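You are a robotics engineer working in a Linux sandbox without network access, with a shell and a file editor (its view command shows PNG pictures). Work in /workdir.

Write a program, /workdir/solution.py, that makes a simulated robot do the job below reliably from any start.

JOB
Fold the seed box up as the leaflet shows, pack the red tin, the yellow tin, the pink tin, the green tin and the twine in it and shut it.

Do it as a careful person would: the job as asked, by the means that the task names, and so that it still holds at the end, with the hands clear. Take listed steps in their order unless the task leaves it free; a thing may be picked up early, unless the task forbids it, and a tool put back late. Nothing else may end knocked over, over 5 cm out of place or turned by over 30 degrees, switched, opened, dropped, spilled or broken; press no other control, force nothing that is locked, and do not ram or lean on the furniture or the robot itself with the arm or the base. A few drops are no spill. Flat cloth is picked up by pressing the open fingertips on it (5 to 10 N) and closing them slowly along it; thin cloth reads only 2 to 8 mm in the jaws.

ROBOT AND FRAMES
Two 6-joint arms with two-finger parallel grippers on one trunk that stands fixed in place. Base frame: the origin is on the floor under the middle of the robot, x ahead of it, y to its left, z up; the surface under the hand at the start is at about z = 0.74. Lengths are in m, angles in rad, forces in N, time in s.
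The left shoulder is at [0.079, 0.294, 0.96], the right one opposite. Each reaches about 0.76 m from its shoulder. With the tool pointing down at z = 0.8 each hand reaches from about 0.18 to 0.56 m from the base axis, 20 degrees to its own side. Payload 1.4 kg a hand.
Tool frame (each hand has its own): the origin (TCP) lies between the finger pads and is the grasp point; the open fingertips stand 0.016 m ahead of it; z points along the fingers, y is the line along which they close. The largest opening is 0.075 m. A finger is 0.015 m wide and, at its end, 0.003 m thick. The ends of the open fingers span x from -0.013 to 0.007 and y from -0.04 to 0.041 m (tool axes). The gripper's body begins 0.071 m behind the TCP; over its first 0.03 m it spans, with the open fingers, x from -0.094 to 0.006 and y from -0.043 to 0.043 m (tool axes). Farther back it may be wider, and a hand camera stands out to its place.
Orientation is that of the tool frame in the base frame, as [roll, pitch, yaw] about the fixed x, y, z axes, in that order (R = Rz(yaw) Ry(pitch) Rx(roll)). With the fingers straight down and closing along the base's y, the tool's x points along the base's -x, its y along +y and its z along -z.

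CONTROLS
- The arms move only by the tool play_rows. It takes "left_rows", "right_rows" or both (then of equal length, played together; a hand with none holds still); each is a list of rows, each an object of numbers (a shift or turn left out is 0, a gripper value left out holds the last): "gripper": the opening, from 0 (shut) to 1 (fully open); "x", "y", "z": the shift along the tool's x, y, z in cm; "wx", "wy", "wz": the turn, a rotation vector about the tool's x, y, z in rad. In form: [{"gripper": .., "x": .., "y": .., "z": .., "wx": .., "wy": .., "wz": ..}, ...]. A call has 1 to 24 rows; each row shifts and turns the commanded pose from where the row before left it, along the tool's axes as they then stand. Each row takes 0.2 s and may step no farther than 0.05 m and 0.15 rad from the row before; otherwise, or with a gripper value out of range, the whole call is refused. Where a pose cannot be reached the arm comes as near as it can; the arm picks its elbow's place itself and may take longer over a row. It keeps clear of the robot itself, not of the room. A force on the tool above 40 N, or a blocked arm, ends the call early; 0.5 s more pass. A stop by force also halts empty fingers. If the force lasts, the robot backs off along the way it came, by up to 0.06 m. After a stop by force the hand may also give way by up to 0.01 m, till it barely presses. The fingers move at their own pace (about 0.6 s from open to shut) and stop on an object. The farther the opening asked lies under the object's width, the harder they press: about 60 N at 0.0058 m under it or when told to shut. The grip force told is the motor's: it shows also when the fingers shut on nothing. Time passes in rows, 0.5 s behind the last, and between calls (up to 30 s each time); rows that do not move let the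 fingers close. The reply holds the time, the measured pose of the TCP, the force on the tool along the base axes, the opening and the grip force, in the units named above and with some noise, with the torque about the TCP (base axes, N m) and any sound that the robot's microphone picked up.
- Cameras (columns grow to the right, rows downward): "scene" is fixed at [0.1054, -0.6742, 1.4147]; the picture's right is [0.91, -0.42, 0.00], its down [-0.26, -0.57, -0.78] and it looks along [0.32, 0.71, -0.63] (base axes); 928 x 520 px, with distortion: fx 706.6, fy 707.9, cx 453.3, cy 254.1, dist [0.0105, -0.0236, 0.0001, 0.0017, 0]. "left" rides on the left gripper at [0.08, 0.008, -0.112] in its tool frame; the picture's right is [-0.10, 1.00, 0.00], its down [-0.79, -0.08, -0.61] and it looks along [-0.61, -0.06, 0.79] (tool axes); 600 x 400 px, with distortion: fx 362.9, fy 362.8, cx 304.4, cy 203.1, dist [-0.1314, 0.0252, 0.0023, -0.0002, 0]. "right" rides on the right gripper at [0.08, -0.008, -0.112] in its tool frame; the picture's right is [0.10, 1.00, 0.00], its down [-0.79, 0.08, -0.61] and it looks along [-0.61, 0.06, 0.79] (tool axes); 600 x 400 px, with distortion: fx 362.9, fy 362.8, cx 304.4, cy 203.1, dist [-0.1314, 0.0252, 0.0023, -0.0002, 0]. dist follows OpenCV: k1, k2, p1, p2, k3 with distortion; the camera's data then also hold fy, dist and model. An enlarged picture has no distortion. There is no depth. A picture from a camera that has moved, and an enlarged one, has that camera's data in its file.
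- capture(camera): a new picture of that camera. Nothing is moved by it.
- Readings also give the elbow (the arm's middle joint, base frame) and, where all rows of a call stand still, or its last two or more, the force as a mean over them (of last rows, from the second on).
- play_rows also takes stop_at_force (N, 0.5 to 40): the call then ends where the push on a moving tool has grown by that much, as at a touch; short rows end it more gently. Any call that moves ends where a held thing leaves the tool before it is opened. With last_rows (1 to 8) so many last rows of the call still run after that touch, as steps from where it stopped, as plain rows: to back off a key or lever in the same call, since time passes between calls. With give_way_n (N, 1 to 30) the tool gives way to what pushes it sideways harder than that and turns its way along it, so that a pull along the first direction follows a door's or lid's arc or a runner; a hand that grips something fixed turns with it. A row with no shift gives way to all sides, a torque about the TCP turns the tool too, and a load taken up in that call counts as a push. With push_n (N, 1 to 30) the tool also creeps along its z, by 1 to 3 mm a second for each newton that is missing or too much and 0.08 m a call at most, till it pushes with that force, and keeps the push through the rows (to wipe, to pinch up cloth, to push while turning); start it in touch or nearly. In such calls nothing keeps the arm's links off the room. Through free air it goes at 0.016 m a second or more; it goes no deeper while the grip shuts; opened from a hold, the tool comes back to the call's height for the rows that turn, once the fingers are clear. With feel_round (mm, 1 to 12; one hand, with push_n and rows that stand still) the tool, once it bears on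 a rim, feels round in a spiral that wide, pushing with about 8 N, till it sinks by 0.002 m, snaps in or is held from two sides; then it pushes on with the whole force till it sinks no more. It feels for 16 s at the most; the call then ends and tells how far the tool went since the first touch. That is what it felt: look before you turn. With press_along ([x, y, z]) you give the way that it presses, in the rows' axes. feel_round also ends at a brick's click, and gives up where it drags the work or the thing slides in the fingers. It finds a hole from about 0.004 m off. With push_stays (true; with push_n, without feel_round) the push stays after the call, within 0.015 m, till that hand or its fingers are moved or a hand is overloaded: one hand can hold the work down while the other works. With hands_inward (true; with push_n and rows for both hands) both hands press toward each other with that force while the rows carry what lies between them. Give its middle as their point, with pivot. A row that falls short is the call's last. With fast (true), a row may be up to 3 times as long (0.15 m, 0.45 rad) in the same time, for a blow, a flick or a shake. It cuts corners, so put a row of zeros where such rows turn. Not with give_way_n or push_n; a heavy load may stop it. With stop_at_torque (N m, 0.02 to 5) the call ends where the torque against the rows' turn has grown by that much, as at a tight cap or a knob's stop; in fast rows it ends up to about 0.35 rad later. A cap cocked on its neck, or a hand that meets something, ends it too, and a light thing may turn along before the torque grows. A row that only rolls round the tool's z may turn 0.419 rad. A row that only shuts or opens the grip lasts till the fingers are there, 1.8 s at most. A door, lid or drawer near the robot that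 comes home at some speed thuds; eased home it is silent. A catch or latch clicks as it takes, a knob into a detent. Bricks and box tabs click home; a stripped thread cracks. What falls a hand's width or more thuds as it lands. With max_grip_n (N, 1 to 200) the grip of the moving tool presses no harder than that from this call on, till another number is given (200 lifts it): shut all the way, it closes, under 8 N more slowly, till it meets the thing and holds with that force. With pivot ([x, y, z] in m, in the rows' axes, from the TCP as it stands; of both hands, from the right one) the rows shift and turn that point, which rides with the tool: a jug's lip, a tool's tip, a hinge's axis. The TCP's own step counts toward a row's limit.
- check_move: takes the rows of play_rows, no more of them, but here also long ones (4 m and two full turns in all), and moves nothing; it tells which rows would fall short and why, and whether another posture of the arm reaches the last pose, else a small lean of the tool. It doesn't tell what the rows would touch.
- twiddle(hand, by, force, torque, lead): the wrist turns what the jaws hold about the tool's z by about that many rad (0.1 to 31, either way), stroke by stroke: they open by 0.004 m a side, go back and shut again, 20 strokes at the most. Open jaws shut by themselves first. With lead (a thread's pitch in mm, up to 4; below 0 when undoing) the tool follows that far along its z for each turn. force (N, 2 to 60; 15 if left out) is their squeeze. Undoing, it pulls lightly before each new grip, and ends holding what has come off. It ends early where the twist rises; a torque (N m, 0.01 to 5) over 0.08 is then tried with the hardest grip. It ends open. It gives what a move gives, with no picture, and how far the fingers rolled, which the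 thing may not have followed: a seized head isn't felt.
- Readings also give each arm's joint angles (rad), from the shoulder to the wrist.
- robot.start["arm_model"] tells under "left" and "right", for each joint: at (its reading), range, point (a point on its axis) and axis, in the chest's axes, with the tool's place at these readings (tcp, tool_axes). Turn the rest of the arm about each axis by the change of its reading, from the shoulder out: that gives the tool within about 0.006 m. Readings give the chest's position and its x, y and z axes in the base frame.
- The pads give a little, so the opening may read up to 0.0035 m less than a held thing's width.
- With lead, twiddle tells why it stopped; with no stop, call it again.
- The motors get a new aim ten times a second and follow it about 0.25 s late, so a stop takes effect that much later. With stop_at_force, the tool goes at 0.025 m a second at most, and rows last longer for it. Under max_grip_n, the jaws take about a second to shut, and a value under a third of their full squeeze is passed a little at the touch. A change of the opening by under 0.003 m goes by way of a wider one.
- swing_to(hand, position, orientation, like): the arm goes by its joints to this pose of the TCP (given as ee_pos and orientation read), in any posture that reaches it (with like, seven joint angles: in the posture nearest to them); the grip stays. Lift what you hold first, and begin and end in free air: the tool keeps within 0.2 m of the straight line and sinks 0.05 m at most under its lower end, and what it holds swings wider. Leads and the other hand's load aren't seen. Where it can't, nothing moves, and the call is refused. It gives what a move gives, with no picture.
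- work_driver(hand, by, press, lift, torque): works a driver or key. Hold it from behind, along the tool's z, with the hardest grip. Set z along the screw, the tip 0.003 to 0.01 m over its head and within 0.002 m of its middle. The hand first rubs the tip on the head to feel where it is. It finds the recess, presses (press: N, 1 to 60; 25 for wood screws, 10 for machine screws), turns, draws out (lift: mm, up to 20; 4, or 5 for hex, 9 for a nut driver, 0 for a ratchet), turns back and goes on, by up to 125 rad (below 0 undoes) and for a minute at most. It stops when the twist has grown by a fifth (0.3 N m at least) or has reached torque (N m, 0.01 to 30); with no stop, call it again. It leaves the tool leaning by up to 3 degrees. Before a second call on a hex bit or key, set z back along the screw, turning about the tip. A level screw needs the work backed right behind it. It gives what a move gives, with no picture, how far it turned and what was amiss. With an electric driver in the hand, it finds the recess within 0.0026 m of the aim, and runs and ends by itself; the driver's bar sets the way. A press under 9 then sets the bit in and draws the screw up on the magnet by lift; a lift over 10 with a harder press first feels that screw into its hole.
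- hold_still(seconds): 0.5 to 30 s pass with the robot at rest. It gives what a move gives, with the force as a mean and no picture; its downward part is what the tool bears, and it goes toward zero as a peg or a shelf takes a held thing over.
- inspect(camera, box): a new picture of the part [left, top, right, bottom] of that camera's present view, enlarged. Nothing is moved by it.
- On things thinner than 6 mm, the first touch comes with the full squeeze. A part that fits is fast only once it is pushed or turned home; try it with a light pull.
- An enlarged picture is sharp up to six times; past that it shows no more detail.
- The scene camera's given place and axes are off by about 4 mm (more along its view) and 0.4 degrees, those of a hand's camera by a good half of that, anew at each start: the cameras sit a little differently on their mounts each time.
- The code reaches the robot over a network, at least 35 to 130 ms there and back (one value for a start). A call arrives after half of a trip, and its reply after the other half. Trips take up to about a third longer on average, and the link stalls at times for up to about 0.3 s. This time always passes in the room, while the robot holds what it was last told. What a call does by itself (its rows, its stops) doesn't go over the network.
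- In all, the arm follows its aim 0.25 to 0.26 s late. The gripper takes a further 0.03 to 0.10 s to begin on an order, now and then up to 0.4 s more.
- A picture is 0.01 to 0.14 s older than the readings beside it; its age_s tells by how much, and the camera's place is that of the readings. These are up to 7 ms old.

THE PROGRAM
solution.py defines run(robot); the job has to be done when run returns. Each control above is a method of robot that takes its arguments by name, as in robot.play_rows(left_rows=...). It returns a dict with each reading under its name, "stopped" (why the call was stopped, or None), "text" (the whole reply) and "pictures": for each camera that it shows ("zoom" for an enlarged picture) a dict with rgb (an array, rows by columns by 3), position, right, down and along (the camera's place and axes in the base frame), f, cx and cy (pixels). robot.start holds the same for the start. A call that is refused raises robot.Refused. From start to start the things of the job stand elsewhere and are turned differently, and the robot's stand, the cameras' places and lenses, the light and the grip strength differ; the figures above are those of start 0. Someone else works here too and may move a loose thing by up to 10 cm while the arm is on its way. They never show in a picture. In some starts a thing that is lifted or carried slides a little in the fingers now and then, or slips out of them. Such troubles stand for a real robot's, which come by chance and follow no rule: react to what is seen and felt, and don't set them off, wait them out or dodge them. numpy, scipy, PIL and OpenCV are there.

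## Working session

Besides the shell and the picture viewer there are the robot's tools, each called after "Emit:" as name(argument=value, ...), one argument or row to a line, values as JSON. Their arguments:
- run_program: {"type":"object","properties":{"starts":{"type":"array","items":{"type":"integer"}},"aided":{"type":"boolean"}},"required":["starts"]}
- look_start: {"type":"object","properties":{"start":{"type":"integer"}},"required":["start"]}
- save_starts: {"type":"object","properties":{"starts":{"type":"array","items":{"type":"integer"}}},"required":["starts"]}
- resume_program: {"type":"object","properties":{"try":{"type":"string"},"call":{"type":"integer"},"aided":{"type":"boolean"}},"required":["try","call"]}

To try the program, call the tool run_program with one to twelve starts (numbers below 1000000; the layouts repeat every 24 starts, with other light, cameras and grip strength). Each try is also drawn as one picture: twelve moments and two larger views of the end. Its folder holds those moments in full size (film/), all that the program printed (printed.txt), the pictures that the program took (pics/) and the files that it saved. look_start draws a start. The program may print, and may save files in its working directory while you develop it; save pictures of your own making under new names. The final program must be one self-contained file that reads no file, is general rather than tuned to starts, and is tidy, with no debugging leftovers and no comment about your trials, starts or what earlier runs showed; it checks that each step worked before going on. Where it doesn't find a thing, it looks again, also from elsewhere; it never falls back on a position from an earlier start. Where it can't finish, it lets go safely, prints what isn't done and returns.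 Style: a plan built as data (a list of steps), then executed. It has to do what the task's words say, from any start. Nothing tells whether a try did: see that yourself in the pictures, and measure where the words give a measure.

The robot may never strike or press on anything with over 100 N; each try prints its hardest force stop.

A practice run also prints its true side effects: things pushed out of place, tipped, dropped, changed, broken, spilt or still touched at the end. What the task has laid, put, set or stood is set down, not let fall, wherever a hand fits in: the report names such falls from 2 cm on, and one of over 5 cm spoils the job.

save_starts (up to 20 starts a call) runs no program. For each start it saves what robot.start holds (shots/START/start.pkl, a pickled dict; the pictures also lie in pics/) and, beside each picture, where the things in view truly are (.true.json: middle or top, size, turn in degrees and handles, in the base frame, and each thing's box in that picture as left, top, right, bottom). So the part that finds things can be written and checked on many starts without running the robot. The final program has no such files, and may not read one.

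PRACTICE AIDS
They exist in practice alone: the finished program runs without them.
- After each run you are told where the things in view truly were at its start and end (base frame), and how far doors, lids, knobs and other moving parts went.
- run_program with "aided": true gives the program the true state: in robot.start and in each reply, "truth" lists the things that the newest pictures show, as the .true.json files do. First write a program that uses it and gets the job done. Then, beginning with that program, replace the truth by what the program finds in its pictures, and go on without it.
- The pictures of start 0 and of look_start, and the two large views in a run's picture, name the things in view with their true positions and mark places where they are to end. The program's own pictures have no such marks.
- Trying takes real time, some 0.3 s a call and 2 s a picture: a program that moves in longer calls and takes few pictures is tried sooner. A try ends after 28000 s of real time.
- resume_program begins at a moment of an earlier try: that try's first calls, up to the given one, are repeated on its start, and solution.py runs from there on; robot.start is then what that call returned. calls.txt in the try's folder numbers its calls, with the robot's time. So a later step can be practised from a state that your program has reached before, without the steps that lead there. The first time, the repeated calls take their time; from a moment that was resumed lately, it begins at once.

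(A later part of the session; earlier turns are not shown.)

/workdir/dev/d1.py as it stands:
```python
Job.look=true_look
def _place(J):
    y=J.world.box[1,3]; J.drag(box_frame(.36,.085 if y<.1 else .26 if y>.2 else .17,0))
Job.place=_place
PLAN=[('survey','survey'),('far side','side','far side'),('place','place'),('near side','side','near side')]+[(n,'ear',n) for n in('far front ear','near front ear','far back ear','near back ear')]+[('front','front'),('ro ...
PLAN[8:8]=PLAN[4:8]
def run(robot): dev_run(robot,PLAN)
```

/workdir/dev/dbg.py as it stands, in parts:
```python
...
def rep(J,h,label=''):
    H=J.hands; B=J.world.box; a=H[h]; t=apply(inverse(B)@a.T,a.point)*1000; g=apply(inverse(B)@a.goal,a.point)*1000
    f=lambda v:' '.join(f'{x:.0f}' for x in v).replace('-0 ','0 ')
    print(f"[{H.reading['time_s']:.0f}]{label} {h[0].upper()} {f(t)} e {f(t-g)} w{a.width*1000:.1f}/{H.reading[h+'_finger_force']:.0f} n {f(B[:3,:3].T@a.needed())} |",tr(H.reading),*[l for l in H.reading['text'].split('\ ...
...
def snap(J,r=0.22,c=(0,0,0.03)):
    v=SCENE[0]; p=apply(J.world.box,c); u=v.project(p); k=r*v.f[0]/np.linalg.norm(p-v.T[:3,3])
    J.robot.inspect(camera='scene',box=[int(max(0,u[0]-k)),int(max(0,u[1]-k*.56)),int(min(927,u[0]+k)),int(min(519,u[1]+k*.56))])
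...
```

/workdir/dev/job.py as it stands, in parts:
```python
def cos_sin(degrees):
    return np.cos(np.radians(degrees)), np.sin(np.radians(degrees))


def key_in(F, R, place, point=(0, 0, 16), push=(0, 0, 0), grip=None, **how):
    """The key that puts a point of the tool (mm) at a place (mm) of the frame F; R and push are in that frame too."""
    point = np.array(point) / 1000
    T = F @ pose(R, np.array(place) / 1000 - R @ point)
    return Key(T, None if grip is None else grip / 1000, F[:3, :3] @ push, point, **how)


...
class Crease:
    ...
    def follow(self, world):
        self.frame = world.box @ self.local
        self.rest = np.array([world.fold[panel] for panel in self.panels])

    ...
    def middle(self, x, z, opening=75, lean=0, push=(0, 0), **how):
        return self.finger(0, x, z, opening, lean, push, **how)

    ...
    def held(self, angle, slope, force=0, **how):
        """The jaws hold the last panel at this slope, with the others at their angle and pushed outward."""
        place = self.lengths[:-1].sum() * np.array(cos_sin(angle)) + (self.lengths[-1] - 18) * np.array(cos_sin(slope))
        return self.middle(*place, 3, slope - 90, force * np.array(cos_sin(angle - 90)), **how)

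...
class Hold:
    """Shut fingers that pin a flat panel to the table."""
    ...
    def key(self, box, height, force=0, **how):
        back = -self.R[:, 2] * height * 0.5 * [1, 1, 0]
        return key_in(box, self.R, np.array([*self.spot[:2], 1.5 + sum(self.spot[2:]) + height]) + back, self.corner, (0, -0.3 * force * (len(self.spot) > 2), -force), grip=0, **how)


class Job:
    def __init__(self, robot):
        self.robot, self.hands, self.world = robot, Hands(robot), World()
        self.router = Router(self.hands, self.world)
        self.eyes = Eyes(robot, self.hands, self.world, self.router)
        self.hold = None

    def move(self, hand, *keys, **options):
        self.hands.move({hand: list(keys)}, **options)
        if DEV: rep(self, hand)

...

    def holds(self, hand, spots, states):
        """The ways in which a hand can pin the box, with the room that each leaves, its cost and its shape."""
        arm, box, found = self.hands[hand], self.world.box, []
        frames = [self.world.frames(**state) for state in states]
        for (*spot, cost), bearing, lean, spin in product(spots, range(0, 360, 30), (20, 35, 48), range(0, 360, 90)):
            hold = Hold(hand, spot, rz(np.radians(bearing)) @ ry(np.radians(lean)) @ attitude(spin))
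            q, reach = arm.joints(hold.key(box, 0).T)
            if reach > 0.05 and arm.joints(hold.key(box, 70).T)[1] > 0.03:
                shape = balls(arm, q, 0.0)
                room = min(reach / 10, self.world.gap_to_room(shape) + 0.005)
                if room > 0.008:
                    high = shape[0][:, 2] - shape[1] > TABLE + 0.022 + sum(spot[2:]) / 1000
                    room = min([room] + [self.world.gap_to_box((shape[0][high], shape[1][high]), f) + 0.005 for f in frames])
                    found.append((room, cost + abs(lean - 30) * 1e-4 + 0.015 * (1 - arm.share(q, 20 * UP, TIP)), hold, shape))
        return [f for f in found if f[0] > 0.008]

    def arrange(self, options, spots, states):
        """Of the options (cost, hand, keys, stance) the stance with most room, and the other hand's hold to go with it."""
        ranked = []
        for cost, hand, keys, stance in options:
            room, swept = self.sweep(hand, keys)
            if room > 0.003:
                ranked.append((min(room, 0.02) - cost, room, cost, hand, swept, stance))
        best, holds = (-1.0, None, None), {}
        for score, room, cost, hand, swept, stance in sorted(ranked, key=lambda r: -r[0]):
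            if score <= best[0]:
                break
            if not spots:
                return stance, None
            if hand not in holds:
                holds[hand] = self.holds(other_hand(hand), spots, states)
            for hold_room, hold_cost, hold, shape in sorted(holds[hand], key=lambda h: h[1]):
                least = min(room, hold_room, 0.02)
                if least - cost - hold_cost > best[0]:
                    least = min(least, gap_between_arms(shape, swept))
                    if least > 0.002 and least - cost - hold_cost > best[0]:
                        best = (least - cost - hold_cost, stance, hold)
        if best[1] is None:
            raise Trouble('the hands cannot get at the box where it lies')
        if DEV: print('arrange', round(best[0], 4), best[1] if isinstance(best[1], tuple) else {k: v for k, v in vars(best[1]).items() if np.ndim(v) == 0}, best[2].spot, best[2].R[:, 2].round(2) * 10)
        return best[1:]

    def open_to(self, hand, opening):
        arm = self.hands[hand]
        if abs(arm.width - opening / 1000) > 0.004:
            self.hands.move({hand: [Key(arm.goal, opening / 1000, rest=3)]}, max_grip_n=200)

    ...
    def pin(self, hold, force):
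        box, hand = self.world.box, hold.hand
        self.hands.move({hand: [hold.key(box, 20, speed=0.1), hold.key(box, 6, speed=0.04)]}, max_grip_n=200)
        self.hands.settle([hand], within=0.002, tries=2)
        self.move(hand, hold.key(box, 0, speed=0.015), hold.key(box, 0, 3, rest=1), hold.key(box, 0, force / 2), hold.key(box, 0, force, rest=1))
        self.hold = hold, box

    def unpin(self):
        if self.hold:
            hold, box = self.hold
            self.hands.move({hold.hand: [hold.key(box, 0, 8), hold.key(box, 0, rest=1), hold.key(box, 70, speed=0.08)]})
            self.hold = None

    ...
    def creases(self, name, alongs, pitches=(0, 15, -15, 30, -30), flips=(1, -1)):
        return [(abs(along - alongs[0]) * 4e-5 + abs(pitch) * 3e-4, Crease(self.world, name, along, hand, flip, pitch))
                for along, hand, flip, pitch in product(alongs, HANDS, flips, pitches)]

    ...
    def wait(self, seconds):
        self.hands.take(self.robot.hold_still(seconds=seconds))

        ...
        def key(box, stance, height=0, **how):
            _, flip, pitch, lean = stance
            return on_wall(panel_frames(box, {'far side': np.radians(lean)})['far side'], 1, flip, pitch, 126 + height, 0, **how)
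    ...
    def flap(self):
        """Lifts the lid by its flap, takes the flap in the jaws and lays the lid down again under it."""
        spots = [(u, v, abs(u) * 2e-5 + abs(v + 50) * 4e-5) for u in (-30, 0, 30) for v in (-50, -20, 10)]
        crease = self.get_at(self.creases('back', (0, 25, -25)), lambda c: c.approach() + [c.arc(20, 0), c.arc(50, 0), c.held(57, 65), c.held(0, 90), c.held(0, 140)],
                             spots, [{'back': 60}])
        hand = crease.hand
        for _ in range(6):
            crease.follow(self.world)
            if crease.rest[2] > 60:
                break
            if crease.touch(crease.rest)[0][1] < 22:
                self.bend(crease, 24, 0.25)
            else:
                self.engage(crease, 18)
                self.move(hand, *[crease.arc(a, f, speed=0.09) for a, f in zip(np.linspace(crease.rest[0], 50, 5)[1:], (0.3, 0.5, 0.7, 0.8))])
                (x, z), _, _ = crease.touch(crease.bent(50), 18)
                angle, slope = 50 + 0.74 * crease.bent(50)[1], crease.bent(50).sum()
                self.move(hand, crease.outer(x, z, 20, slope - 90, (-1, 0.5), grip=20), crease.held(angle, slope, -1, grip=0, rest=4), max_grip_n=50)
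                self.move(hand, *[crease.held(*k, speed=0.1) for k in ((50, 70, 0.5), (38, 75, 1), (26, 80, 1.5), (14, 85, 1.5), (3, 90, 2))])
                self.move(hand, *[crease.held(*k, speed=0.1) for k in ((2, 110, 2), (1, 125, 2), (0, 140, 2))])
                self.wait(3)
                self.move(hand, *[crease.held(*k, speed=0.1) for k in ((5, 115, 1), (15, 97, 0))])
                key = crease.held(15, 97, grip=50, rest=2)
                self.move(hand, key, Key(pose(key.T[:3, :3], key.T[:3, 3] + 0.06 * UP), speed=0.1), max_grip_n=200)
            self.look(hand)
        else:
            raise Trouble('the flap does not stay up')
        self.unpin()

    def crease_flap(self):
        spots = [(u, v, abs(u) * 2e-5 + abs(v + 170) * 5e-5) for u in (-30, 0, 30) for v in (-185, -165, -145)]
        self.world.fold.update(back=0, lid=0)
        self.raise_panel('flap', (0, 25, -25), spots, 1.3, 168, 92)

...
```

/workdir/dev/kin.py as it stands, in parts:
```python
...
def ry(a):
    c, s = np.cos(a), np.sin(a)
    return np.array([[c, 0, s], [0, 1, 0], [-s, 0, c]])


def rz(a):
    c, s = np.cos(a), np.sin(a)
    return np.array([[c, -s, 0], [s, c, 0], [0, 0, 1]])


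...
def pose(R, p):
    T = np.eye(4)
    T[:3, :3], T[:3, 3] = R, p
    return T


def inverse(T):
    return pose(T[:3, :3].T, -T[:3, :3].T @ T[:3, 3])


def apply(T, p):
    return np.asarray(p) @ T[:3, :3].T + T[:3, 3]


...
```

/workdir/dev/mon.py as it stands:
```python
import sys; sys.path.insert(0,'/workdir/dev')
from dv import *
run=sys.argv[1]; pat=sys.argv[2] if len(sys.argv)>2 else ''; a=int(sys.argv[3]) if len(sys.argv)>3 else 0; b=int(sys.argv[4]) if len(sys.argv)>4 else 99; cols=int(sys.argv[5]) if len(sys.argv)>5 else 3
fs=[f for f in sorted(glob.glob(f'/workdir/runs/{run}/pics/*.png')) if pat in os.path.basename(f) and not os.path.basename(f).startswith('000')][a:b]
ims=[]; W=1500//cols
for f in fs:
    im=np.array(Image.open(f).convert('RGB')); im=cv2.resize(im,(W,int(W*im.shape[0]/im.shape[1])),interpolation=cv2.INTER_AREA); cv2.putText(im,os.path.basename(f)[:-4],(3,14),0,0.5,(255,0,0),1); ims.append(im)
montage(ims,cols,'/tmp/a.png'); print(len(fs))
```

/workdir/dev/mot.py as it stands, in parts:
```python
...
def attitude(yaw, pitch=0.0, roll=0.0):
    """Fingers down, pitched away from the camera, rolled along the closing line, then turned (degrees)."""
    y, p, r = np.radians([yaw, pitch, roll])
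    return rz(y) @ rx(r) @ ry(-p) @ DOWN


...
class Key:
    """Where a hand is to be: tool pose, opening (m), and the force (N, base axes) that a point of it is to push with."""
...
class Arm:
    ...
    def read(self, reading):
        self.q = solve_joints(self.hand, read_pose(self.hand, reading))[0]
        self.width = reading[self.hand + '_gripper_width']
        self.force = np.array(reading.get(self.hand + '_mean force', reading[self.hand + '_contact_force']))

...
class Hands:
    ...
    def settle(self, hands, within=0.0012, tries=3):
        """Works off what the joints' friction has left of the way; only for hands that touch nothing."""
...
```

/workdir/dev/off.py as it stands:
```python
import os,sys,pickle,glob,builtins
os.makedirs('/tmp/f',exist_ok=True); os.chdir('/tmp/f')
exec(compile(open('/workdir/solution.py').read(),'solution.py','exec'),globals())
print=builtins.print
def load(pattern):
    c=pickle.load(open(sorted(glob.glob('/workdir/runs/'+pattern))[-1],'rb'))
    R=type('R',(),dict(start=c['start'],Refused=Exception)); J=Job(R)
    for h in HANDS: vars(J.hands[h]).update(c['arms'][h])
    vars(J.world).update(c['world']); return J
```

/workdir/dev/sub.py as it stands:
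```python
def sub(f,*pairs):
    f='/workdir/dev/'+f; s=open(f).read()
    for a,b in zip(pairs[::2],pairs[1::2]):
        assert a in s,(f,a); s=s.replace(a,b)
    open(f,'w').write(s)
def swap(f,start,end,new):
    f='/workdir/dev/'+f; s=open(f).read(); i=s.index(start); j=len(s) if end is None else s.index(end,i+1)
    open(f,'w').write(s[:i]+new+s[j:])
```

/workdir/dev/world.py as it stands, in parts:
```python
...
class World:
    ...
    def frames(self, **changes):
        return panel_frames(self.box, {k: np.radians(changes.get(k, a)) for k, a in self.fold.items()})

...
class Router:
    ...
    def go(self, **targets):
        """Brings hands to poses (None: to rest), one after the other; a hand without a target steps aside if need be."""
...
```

View /tmp/a.png

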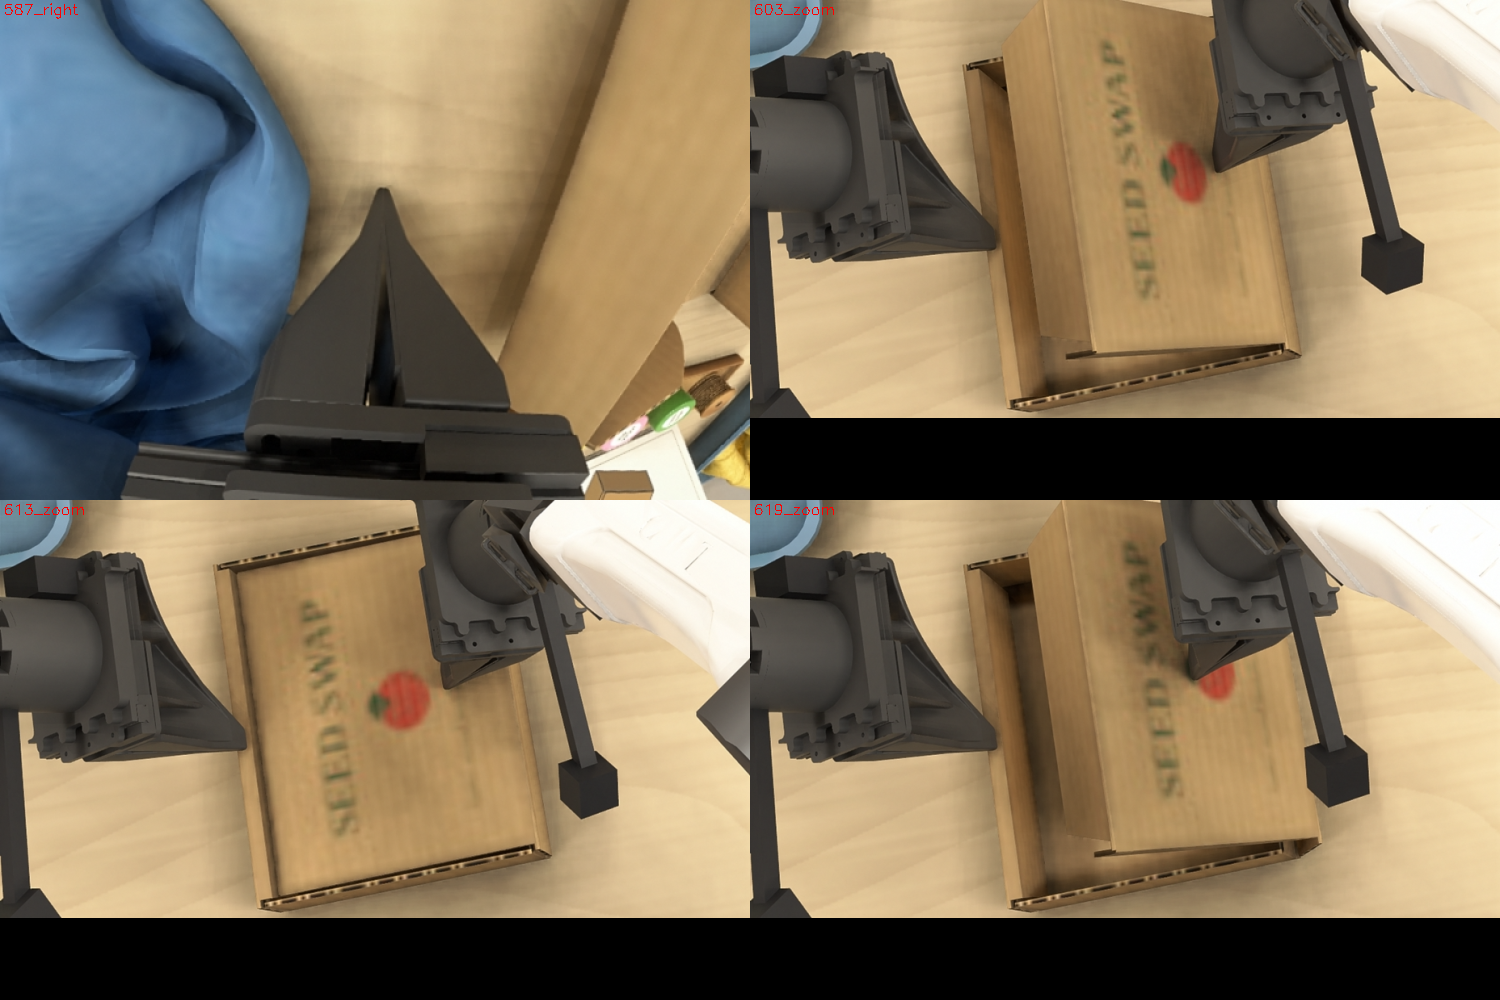

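```bash
cd /workdir/dev; cat > /tmp/e.py <<'EOF'
import sys; sys.path.insert(0,'/workdir/dev')
from sub import *
swap('job.py',"    def crease_flap(self):",None,'''    def shut(self):
        """One hand pushes the lid over and holds it ajar; the other steadies the box, then leads the flap in."""
        def push(c, back, lid, reach, lean=35, force=(0, 0), off=2, **how):
            place = 51.2 * np.array(cos_sin(back)) + reach * np.array(cos_sin(back + lid)) + (1.5 + off) * np.array(cos_sin(back + lid - 90))
            return c.middle(*place, 0, -lean, force, grip=0, **how)

        def tuck(lid, flap, force=0, off=2, **how):
            F = self.world.frames(back=89, lid=lid, flap=flap)['flap']
            place = apply(inverse(self.world.box) @ F, np.array([hold.spot[0], -299, -1.5 - off]) / 1000) * 1000
            return key_in(self.world.box, hold.R, place, push=-force * np.array([0, *cos_sin(85 - lid)]), grip=0, **how)

        def keys(c):
            back, lid = c.rest[:2]
            return [push(c, back, lid, 200, 30, off=0), push(c, back, lid, 175, 30, off=22), push(c, back, lid, 130, 30, off=18),
                    push(c, 52, 40, 130), push(c, 80, 25, 30), push(c, 90, 90, 40)]
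        self.unpin()
        leans = [rz(np.pi / 2) @ ry(np.radians(lean)) @ attitude(spin, pitch) for lean in (48, 40) for spin in (90, -90) for pitch in (0, 15, -15)]
        crease, hold = self.arrange([(cost, c.hand, keys(c), c) for cost, c in self.creases('back', (0, 25, -25))],
                                    [(u, 73.5, 51.2, abs(u) * 2e-5) for u in (0, -30, 30)], [dict(back=90, lid=30)], leans)
        hand = crease.hand
        self.open_to(hold.hand, 0)
        self.open_to(hand, 0)
        self.router.go(**{hold.hand: hold.key(self.world.box, 70).T, hand: keys(crease)[0].T})
        self.look(hand)
        self.pin(hold, 12)
        crease.follow(self.world)
        back, lid = crease.rest[:2]
        self.move(hand, *keys(crease)[:3])
        self.move(hand, *[push(crease, back + s * (56 - back), lid + s * (34 - lid), 130, speed=0.08) for s in np.linspace(0, 1, 5)])
        for k in ((62, 32, 100, 35, (-1, 0)), (68, 28, 70, 35, (-1.5, 0)), (76, 24, 45, 35, (-2, 0)), (86, 22, 32, 35, (-3, -0.5)), (90, 32, 32, 35, (-3.5, -2)), (90, 44, 35, 35, (-3, -3))):
            self.move(hand, push(crease, *k, speed=0.06, rest=1))
        box = self.hold[1]
        self.hold = None
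        self.move(hold.hand, hold.key(box, 0, 5), hold.key(box, 0, rest=1), Key(box @ pose(np.eye(3), [0, 0.06, 0.03]) @ inverse(box) @ hold.key(box, 0).T))
        self.move(hand, push(crease, 90, 60, 38, force=(-2, -4), speed=0.04, rest=3))
        self.look(hold.hand)
        lid, flap = self.world.fold['lid'] + self.world.fold['back'] - 89, self.world.fold['flap']
        self.move(hold.hand, tuck(lid, flap, off=35), tuck(lid, flap, off=10, speed=0.06))
        self.hands.settle([hold.hand], within=0.002, tries=2)
        snap(self, 0.16)
        for s in np.linspace(0, 1, 5):
            self.move(hold.hand, tuck(lid + s * (66 - lid), flap + s * (105 - flap), 1 + 5 * s, speed=0.04))
        snap(self, 0.16)
        for lid, force in ((71, 6), (76, 8)):
            self.hands.move({hold.hand: [tuck(lid, 104, 6, speed=0.03, rest=2)], hand: [push(crease, 90, lid, 38, force=(-3, -force))]})
            rep(self, hold.hand); rep(self, hand)
        self.move(hand, push(crease, 90, 82, 38, force=(-3, -13), rest=2))
        self.move(hold.hand, tuck(76, 104, 3, off=5, speed=0.03), tuck(70, 100, off=22, speed=0.05))
        snap(self, 0.16)
        for force in (14, 18):
            self.move(hand, push(crease, 90, 91, 38, force=(-3, -force), rest=3))
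        self.wait(4)
        self.move(hand, push(crease, 90, 90, 38, force=(-1, -5), rest=1), push(crease, 90, 90, 38, rest=1))
        self.move(hand, push(crease, 90, 90, 38, off=60, speed=0.06))
        for _ in range(4):
            self.wait(8)
            rep(self, hand)
        snap(self, 0.16)
''')
sub('job.py',"def holds(self, hand, spots, states):","def holds(self, hand, spots, states, leans):",
"for (*spot, cost), bearing, lean, spin in product(spots, range(0, 360, 30), (20, 35, 48), range(0, 360, 90)):\n            hold = Hold(hand, spot, rz(np.radians(bearing)) @ ry(np.radians(lean)) @ attitude(spin))",
"for (*spot, cost), (rank, R) in product(spots, enumerate(leans)):\n            hold = Hold(hand, spot, R)",
"cost + abs(lean - 30) * 1e-4 +","cost + 0.002 * rank / len(leans) +",
"def arrange(self, options, spots, states):","def arrange(self, options, spots, states, leans=LEANS):",
"spots, states)\n            for hold_room","spots, states, leans)\n            for hold_room",
"class Job:","LEANS = [rz(np.radians(bearing)) @ ry(np.radians(lean)) @ attitude(spin) for lean in (35, 20, 48) for bearing in range(0, 360, 30) for spin in range(0, 360, 90)]\n\n\nclass Job:",
"c.held(0, 90), c.held(0, 140)]","c.held(9, 95), c.held(9, 122)]",
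"if crease.rest[2] > 60:","if crease.rest[2] > 50:",
"(14, 85, 1.5), (3, 90, 2))])\n                self.move(hand, *[crease.held(*k, speed=0.1) for k in ((2, 110, 2), (1, 125, 2), (0, 140, 2))])","(16, 88, 1.5), (10, 100, 2), (9, 122, 2))])",
"((5, 115, 1), (15, 97, 0))","((14, 110, 1), (22, 92, 0))","crease.held(15, 97, grip=50","crease.held(22, 92, grip=50")
sub('d1.py',"('crease flap','crease_flap'),('close','close')]","('shut','shut')]")
EOF
python3 /tmp/e.py; ./mk d1;  cat > /tmp/t.py <<'EOF'
exec(open('/workdir/dev/off.py').read())
J=load('046_start5/ck_17*'); J.world.fold.update(back=12,lid=11,flap=64)
def stop(*a,**k): raise SystemExit
J.open_to=stop
J.shut()
EOF
python3 /tmp/t.py
```

```text
arrange 0.0169 {'name': 'back', 'along': 0, 'hand': 'right', 'flip': -1, 'pitch': 0, 'overlap': 12, 'length': 237.89999999999998} [0, 73.5, 51.2] [ 2.6 -6.2 -7.4]
```

Emit:
resume_program(
  try="046_start5",
  call=460,
  aided=true,
)

```text
start 5: the program ran to its end; ended at 982 s after 106 calls; force stops 0; side effects: swap box lid is still touched; picture: runs/048_start5/film.png
truly, at the start (base frame, m): seed box middle [0.358, 0.067, 0.741], turned 172.0 degrees; red tin middle [0.574, -0.141, 0.755], turned 143.0 degrees; seed box inside top [0.357, 0.065, 0.743], turned 172.0 degrees; yellow tin middle [0.582, -0.076, 0.755], turned 160.0 degrees; pink tin middle [0.59, -0.01, 0.755], turned 177.0 degrees; green tin middle [0.598, 0.055, 0.755], turned -166.0 degrees; twine middle [0.606, 0.121, 0.756], turned 83.0 degrees; seed box front wall middle [0.371, 0.168, 0.741], turned to -0.0 degrees (shut 90.0, open 0.0); seed box wall top middle [0.375, 0.197, 0.741], turned to -0.0 degrees (shut 90.0, open 0.0); seed box inner wall middle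 [0.379, 0.225, 0.741], turned to -0.0 degrees (shut 90.0, open 0.0); seed box right front ear middle [0.25, 0.185, 0.741], turned to -0.0 degrees (shut 90.0, open 0.0); red sock middle [0.314, -0.519, 0.767]; seed box left front ear middle [0.492, 0.153, 0.741], turned to -0.0 degrees (shut 90.0, open 0.0); seed box right side middle [0.237, 0.083, 0.741], turned to 0.0 degrees (shut 90.0, open 0.0); dark wooden tray middle [0.378, -0.515, 0.76], turned -90.0 degrees; seed box left side middle [0.479, 0.051, 0.741], turned to 0.0 degrees (shut 90.0, open 0.0)
truly, at the end (base frame, m): seed box middle [0.363, 0.108, 0.741], turned -178.0 degrees; red tin middle [0.574, -0.141, 0.755], turned 143.0 degrees; yellow tin middle [0.582, -0.076, 0.755], turned 160.0 degrees; pink tin middle [0.59, -0.01, 0.755], turned 177.0 degrees; green tin middle [0.598, 0.055, 0.755], turned -166.0 degrees; twine middle [0.606, 0.121, 0.756], turned 83.0 degrees; seed box lid middle [0.366, 0.047, 0.849], turned to 56.4 degrees (shut 90.0, open 0.0); seed box wall top middle [0.36, 0.181, 0.793], turned to 86.7 degrees (shut 90.0, open 0.0); seed box inner wall middle [0.36, 0.177, 0.768], turned to 92.5 degrees (shut 90.0, open 0.0); seed box front wall middle [0.36, 0.184, 0.767], turned to 89.4 degrees (shut 90.0, open 0.0); seed box lid flap middle [0.363, 0.104, 0.914], turned to 47.7 degrees (shut 90.0, open 0.0); seed box left lid wing middle [0.455, 0.069, 0.842], turned to 95.6 degrees (shut 90.0, open 0.0); seed box left front ear middle [0.428, 0.184, 0.768], turned to 89.6 degrees (shut 90.0, open 0.0); seed box right lid wing middle [0.276, 0.061, 0.842], turned to 97.1 degrees (shut 90.0, open 0.0); seed box back wall middle [0.367, 0.02, 0.765], turned to 64.9 degrees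 (shut 90.0, open 0.0); seed box left back ear middle [0.435, 0.037, 0.767], turned to 88.6 degrees (shut 90.0, open 0.0)
truly, parts that move: seed box front wall turns from 90 (shut) to 0 (open) degrees: -0 at the start, -0 to 92.6 on the way, 89.4 at the end; seed box wall top turns from 90 (shut) to 0 (open) degrees: -0 at the start, -0 to 88 on the way, 86.7 at the end; seed box inner wall turns from 90 (shut) to 0 (open) degrees: -0 at the start, -0 to 122.8 on the way, 92.5 at the end; seed box right front ear turns from 90 (shut) to 0 (open) degrees: -0 at the start, -0 to 101.2 on the way, 89.6 at the end; seed box left front ear turns from 90 (shut) to 0 (open) degrees: -0 at the start, -0 to 90.6 on the way, 89.6 at the end; seed box right side turns from 90 (shut) to 0 (open) degrees: 0 at the start, 0 to 89.2 on the way, 89.1 at the end; seed box left side turns from 90 (shut) to 0 (open) degrees: 0 at the start, 0 to 89.1 on the way, 89.1 at the end; seed box right back ear turns from 90 (shut) to 0 (open) degrees: 89.8 at the start, 89.5 to 90.3 on the way, 90.1 at the end
```

```bash
cd /workdir; A=1 N=70 dev/lg 048 5 | cut -c1-150; python3 dev/mon.py 048_start5 "zoom" 0 99 2
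```

```text
## 5
resume /workdir/runs/046_start5/ck_16_790.5.pkl 798.9
== 16 flap
arrange 0.0181 {'name': 'back', 'along': -25, 'hand': 'right', 'flip': -1, 'pitch': 0, 'overlap': 12, 'length': 237.89999999999998} [0, -50] [ 1.7 -3.
look box 370 88 1 NBE=90 FBE=90 top=88 NS=89 NW=97 inner=92
[810] L -3 -45 -2 e -3 5 -4 w0.2/36 n 0 -1 -19 | FS=89
[814] R -24 -324 0 e 1 0 2 w74.5/0 n 0 0 -1 | 
[816] R -24 -313 -0 e 1 2 1 w75.2/1 n 0 6 -4 | 
[819] R -20 -264 122 e 5 13 -5 w75.0/0 n 0 1 1 | front=89 FFE=90
[824] R -26 -321 85 e -1 -2 -1 w75.0/0 n 0 0 1 | 
look 
[829] R -23 -323 0 e 2 1 2 w74.9/0 n 0 0 -1 | 
[831] R -24 -315 -0 e 1 0 1 w75.1/1 n 0 6 -4 | 
[835] R -23 -272 125 e 2 3 -1 w75.1/1 n 0 2 -0 | flap=3 back=16 lid=21
[840] R -21 -318 86 e 4 1 0 w74.9/0 n -1 0 -0 | back=0 flap=1
look 
[845] R -24 -323 0 e 1 0 2 w74.9/0 n 0 0 -1 | lid=2
[846] R -25 -309 -0 e 0 6 1 w74.9/2 n 0 5 -4 | 
[850] R -24 -269 122 e 1 6 -5 w74.8/0 n 0 2 1 | box 370 89 1 flap=2 back=17 lid=22
[855] R -25 -319 85 e 0 0 -1 w74.7/0 n 0 0 0 | back=2 flap=1
look 
[860] R -25 -323 0 e 0 0 2 w74.7/0 n 0 0 -1 | back=0 lid=2
[862] R -25 -309 -0 e 0 5 1 w75.4/0 n 0 5 -4 | 
[865] R -24 -265 124 e 1 8 -2 w75.3/1 n 0 1 0 | flap=2 back=17 lid=22
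[870] R -23 -314 86 e 2 5 0 w74.8/0 n 0 -1 -0 | back=4 lid=8
look 
[875] R -23 -319 25 e 2 0 3 w74.8/0 n 0 0 -2 | 
[877] R -22 -306 26 e 3 4 4 w75.0/1 n 0 1 -2 | 
[880] R -21 -174 199 e 4 -1 3 w35.2/1 n -1 1 -2 | back=38 lid=32
[882] R -24 -166 201 e 1 3 2 w1.7/55 n 0 0 -0 | flap=5 back=41
[886] R -26 -254 52 e -1 2 -0 w2.1/55 n 0 -1 -2 | flap=111 back=0 lid=9
[891] R -24 -256 103 e 1 0 5 w1.8/55 n 0 0 -3 | flap=66 back=12 lid=13
[893] R -24 -256 160 e 0 0 2 w49.9/0 n 0 0 -1 | back=8 flap=62
look 
-- call 521 t 896 cpu 1
== 17 shut
arrange 0.0168 {'name': 'back', 'along': 0, 'hand': 'right', 'flip': -1, 'pitch': 0, 'overlap': 12, 'length': 237.89999999999998} [0, 73.5, 51.2] [ 2.
look box 370 88 1 NFE=90 lid=12 FW=96
[906] L 2 76 50 e 2 3 -2 w0.2/37 n 0 -4 -11 | 
[908] R -2 -257 32 e -2 -1 0 w0.0/42 n 0 0 -0 | 
[912] R -2 -113 170 e -2 -5 -2 w0.0/42 n 0 1 -0 | box 370 88 1 tilt 1 lid=32
[913] R -1 -98 147 e -1 -1 2 w0.0/43 n 0 2 -1 | box 370 88 1 lid=31
[915] R -1 -92 120 e -1 0 3 w0.0/42 n 0 2 -1 | lid=30
[916] R 0 -83 103 e 0 2 8 w0.0/42 n 0 3 -2 | lid=28 back=73
[917] R 2 -65 94 e 2 9 12 w0.0/43 n 0 2 -2 | back=85
[918] R 2 -55 89 e 2 8 9 w0.0/43 n 0 2 -3 | lid=31 back=90
[919] R 2 -49 86 e 2 5 7 w0.0/42 n 0 2 -4 | lid=40
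[921] L 10 134 86 e 5 1 1 w0.2/36 n -1 0 -0 | 
[922] R 2 -42 78 e 2 4 5 w0.0/42 n 0 2 -5 | box 370 91 1 lid=51
look 
[924] L 2 64 143 e 2 0 3 w0.2/36 n 0 -1 -1 | 
[927] L -2 59 132 e -2 -2 -2 w0.2/36 n 0 1 1 | flap=68
[928] L -2 60 120 e -2 -4 -0 w0.2/36 n 0 0 0 | box 369 89 1 flap=76 lid=54
[929] L -4 59 106 e -4 -5 -1 w0.2/36 n 0 0 1 | box 369 83 2 flap=78 lid=59
[930] L -5 56 96 e -5 -7 0 w0.2/36 n 0 -1 0 | box 369 77 2 lid=63
[931] L -6 51 86 e -6 -10 1 w0.2/37 n 0 0 1 | box 369 71 3 flap=83 lid=67
[932] L -8 51 75 e -8 -13 2 w0.2/36 n 0 1 1 | box 368 71 3 lid=82 flap=60
[932] R 2 -44 61 e 2 0 -6 w0.0/42 n -1 1 -4 | 
[934] L -7 50 66 e -7 -15 5 w0.2/36 n 0 1 1 | flap=51 lid=84
[934] R 2 -45 58 e 2 -1 -6 w0.0/43 n -1 2 -6 | 
[935] R 2 -45 55 e 2 -3 -5 w0.0/43 n -1 3 -12 | flap=39 lid=86
[936] L 0 82 81 e 0 -3 1 w0.2/37 n 0 1 1 | 
[938] R 2 -45 54 e 2 -3 0 w0.0/42 n 0 4 -15 | flap=33
[939] R 2 -46 53 e 2 -4 -1 w0.0/42 n 0 4 -18 | flap=30
[945] R 2 -42 59 e 2 -1 5 w0.0/42 n 0 1 -2 | box 367 72 3 flap=46
[947] R -1 -44 110 e -1 -2 -2 w0.0/42 n 0 0 0 | box 363 107 2 lid=56 flap=48 back=65
[956] R 0 -44 111 e 0 -2 -1 w0.0/42 n 0 0 0 | box 363 108 2
[964] R 1 -43 112 e 1 -2 -0 w0.0/42 n 0 1 -0 | 
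[973] R 1 -43 113 e 1 -2 0 w0.0/42 n 0 1 -0 | 
[981] R 1 -43 114 e 1 -1 1 w0.0/42 n 0 1 -1 | 
-- call 566 t 982 cpu 0
4
```

```bash
cd /workdir; ls; wc -l dev/*.py; cat dev/d1.py; cat dev/mk
```

```text
__pycache__
dev
pics
runs
shots
solution.py
start0
   62 dev/box.py
   37 dev/cam.py
    7 dev/d1.py
   39 dev/d2.py
   74 dev/dbg.py
   35 dev/dv.py
   73 dev/eyes.py
   29 dev/fake.py
   13 dev/fakehook.py
  154 dev/flat.py
  533 dev/job.py
  120 dev/kin.py
    8 dev/mon.py
  203 dev/mot.py
    9 dev/off.py
   23 dev/p1.py
   26 dev/p2.py
   24 dev/p3.py
   44 dev/p4.py
   19 dev/p5.py
   25 dev/scan.py
    8 dev/sub.py
  153 dev/world.py
 1718 total
Job.look=true_look
def _place(J):
    y=J.world.box[1,3]; J.drag(box_frame(.36,.085 if y<.1 else .26 if y>.2 else .17,0))
Job.place=_place
PLAN=[('survey','survey'),('far side','side','far side'),('place','place'),('near side','side','near side')]+[(n,'ear',n) for n in('far front ear','near front ear','far back ear','near back ear')]+[('front','front'),('roll','roll'),('far wing','wing','far wing'),('near wing','wing','near wing'),('flap','flap'),('shut','shut')]
PLAN[8:8]=PLAN[4:8]
def run(robot): dev_run(robot,PLAN)
#!/bin/bash
cd /workdir/dev; for f in kin cam box mot world flat eyes job dbg "$@"; do cat $f.py; echo; echo; done > ../solution.py; python3 -m py_compile ../solution.py
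```

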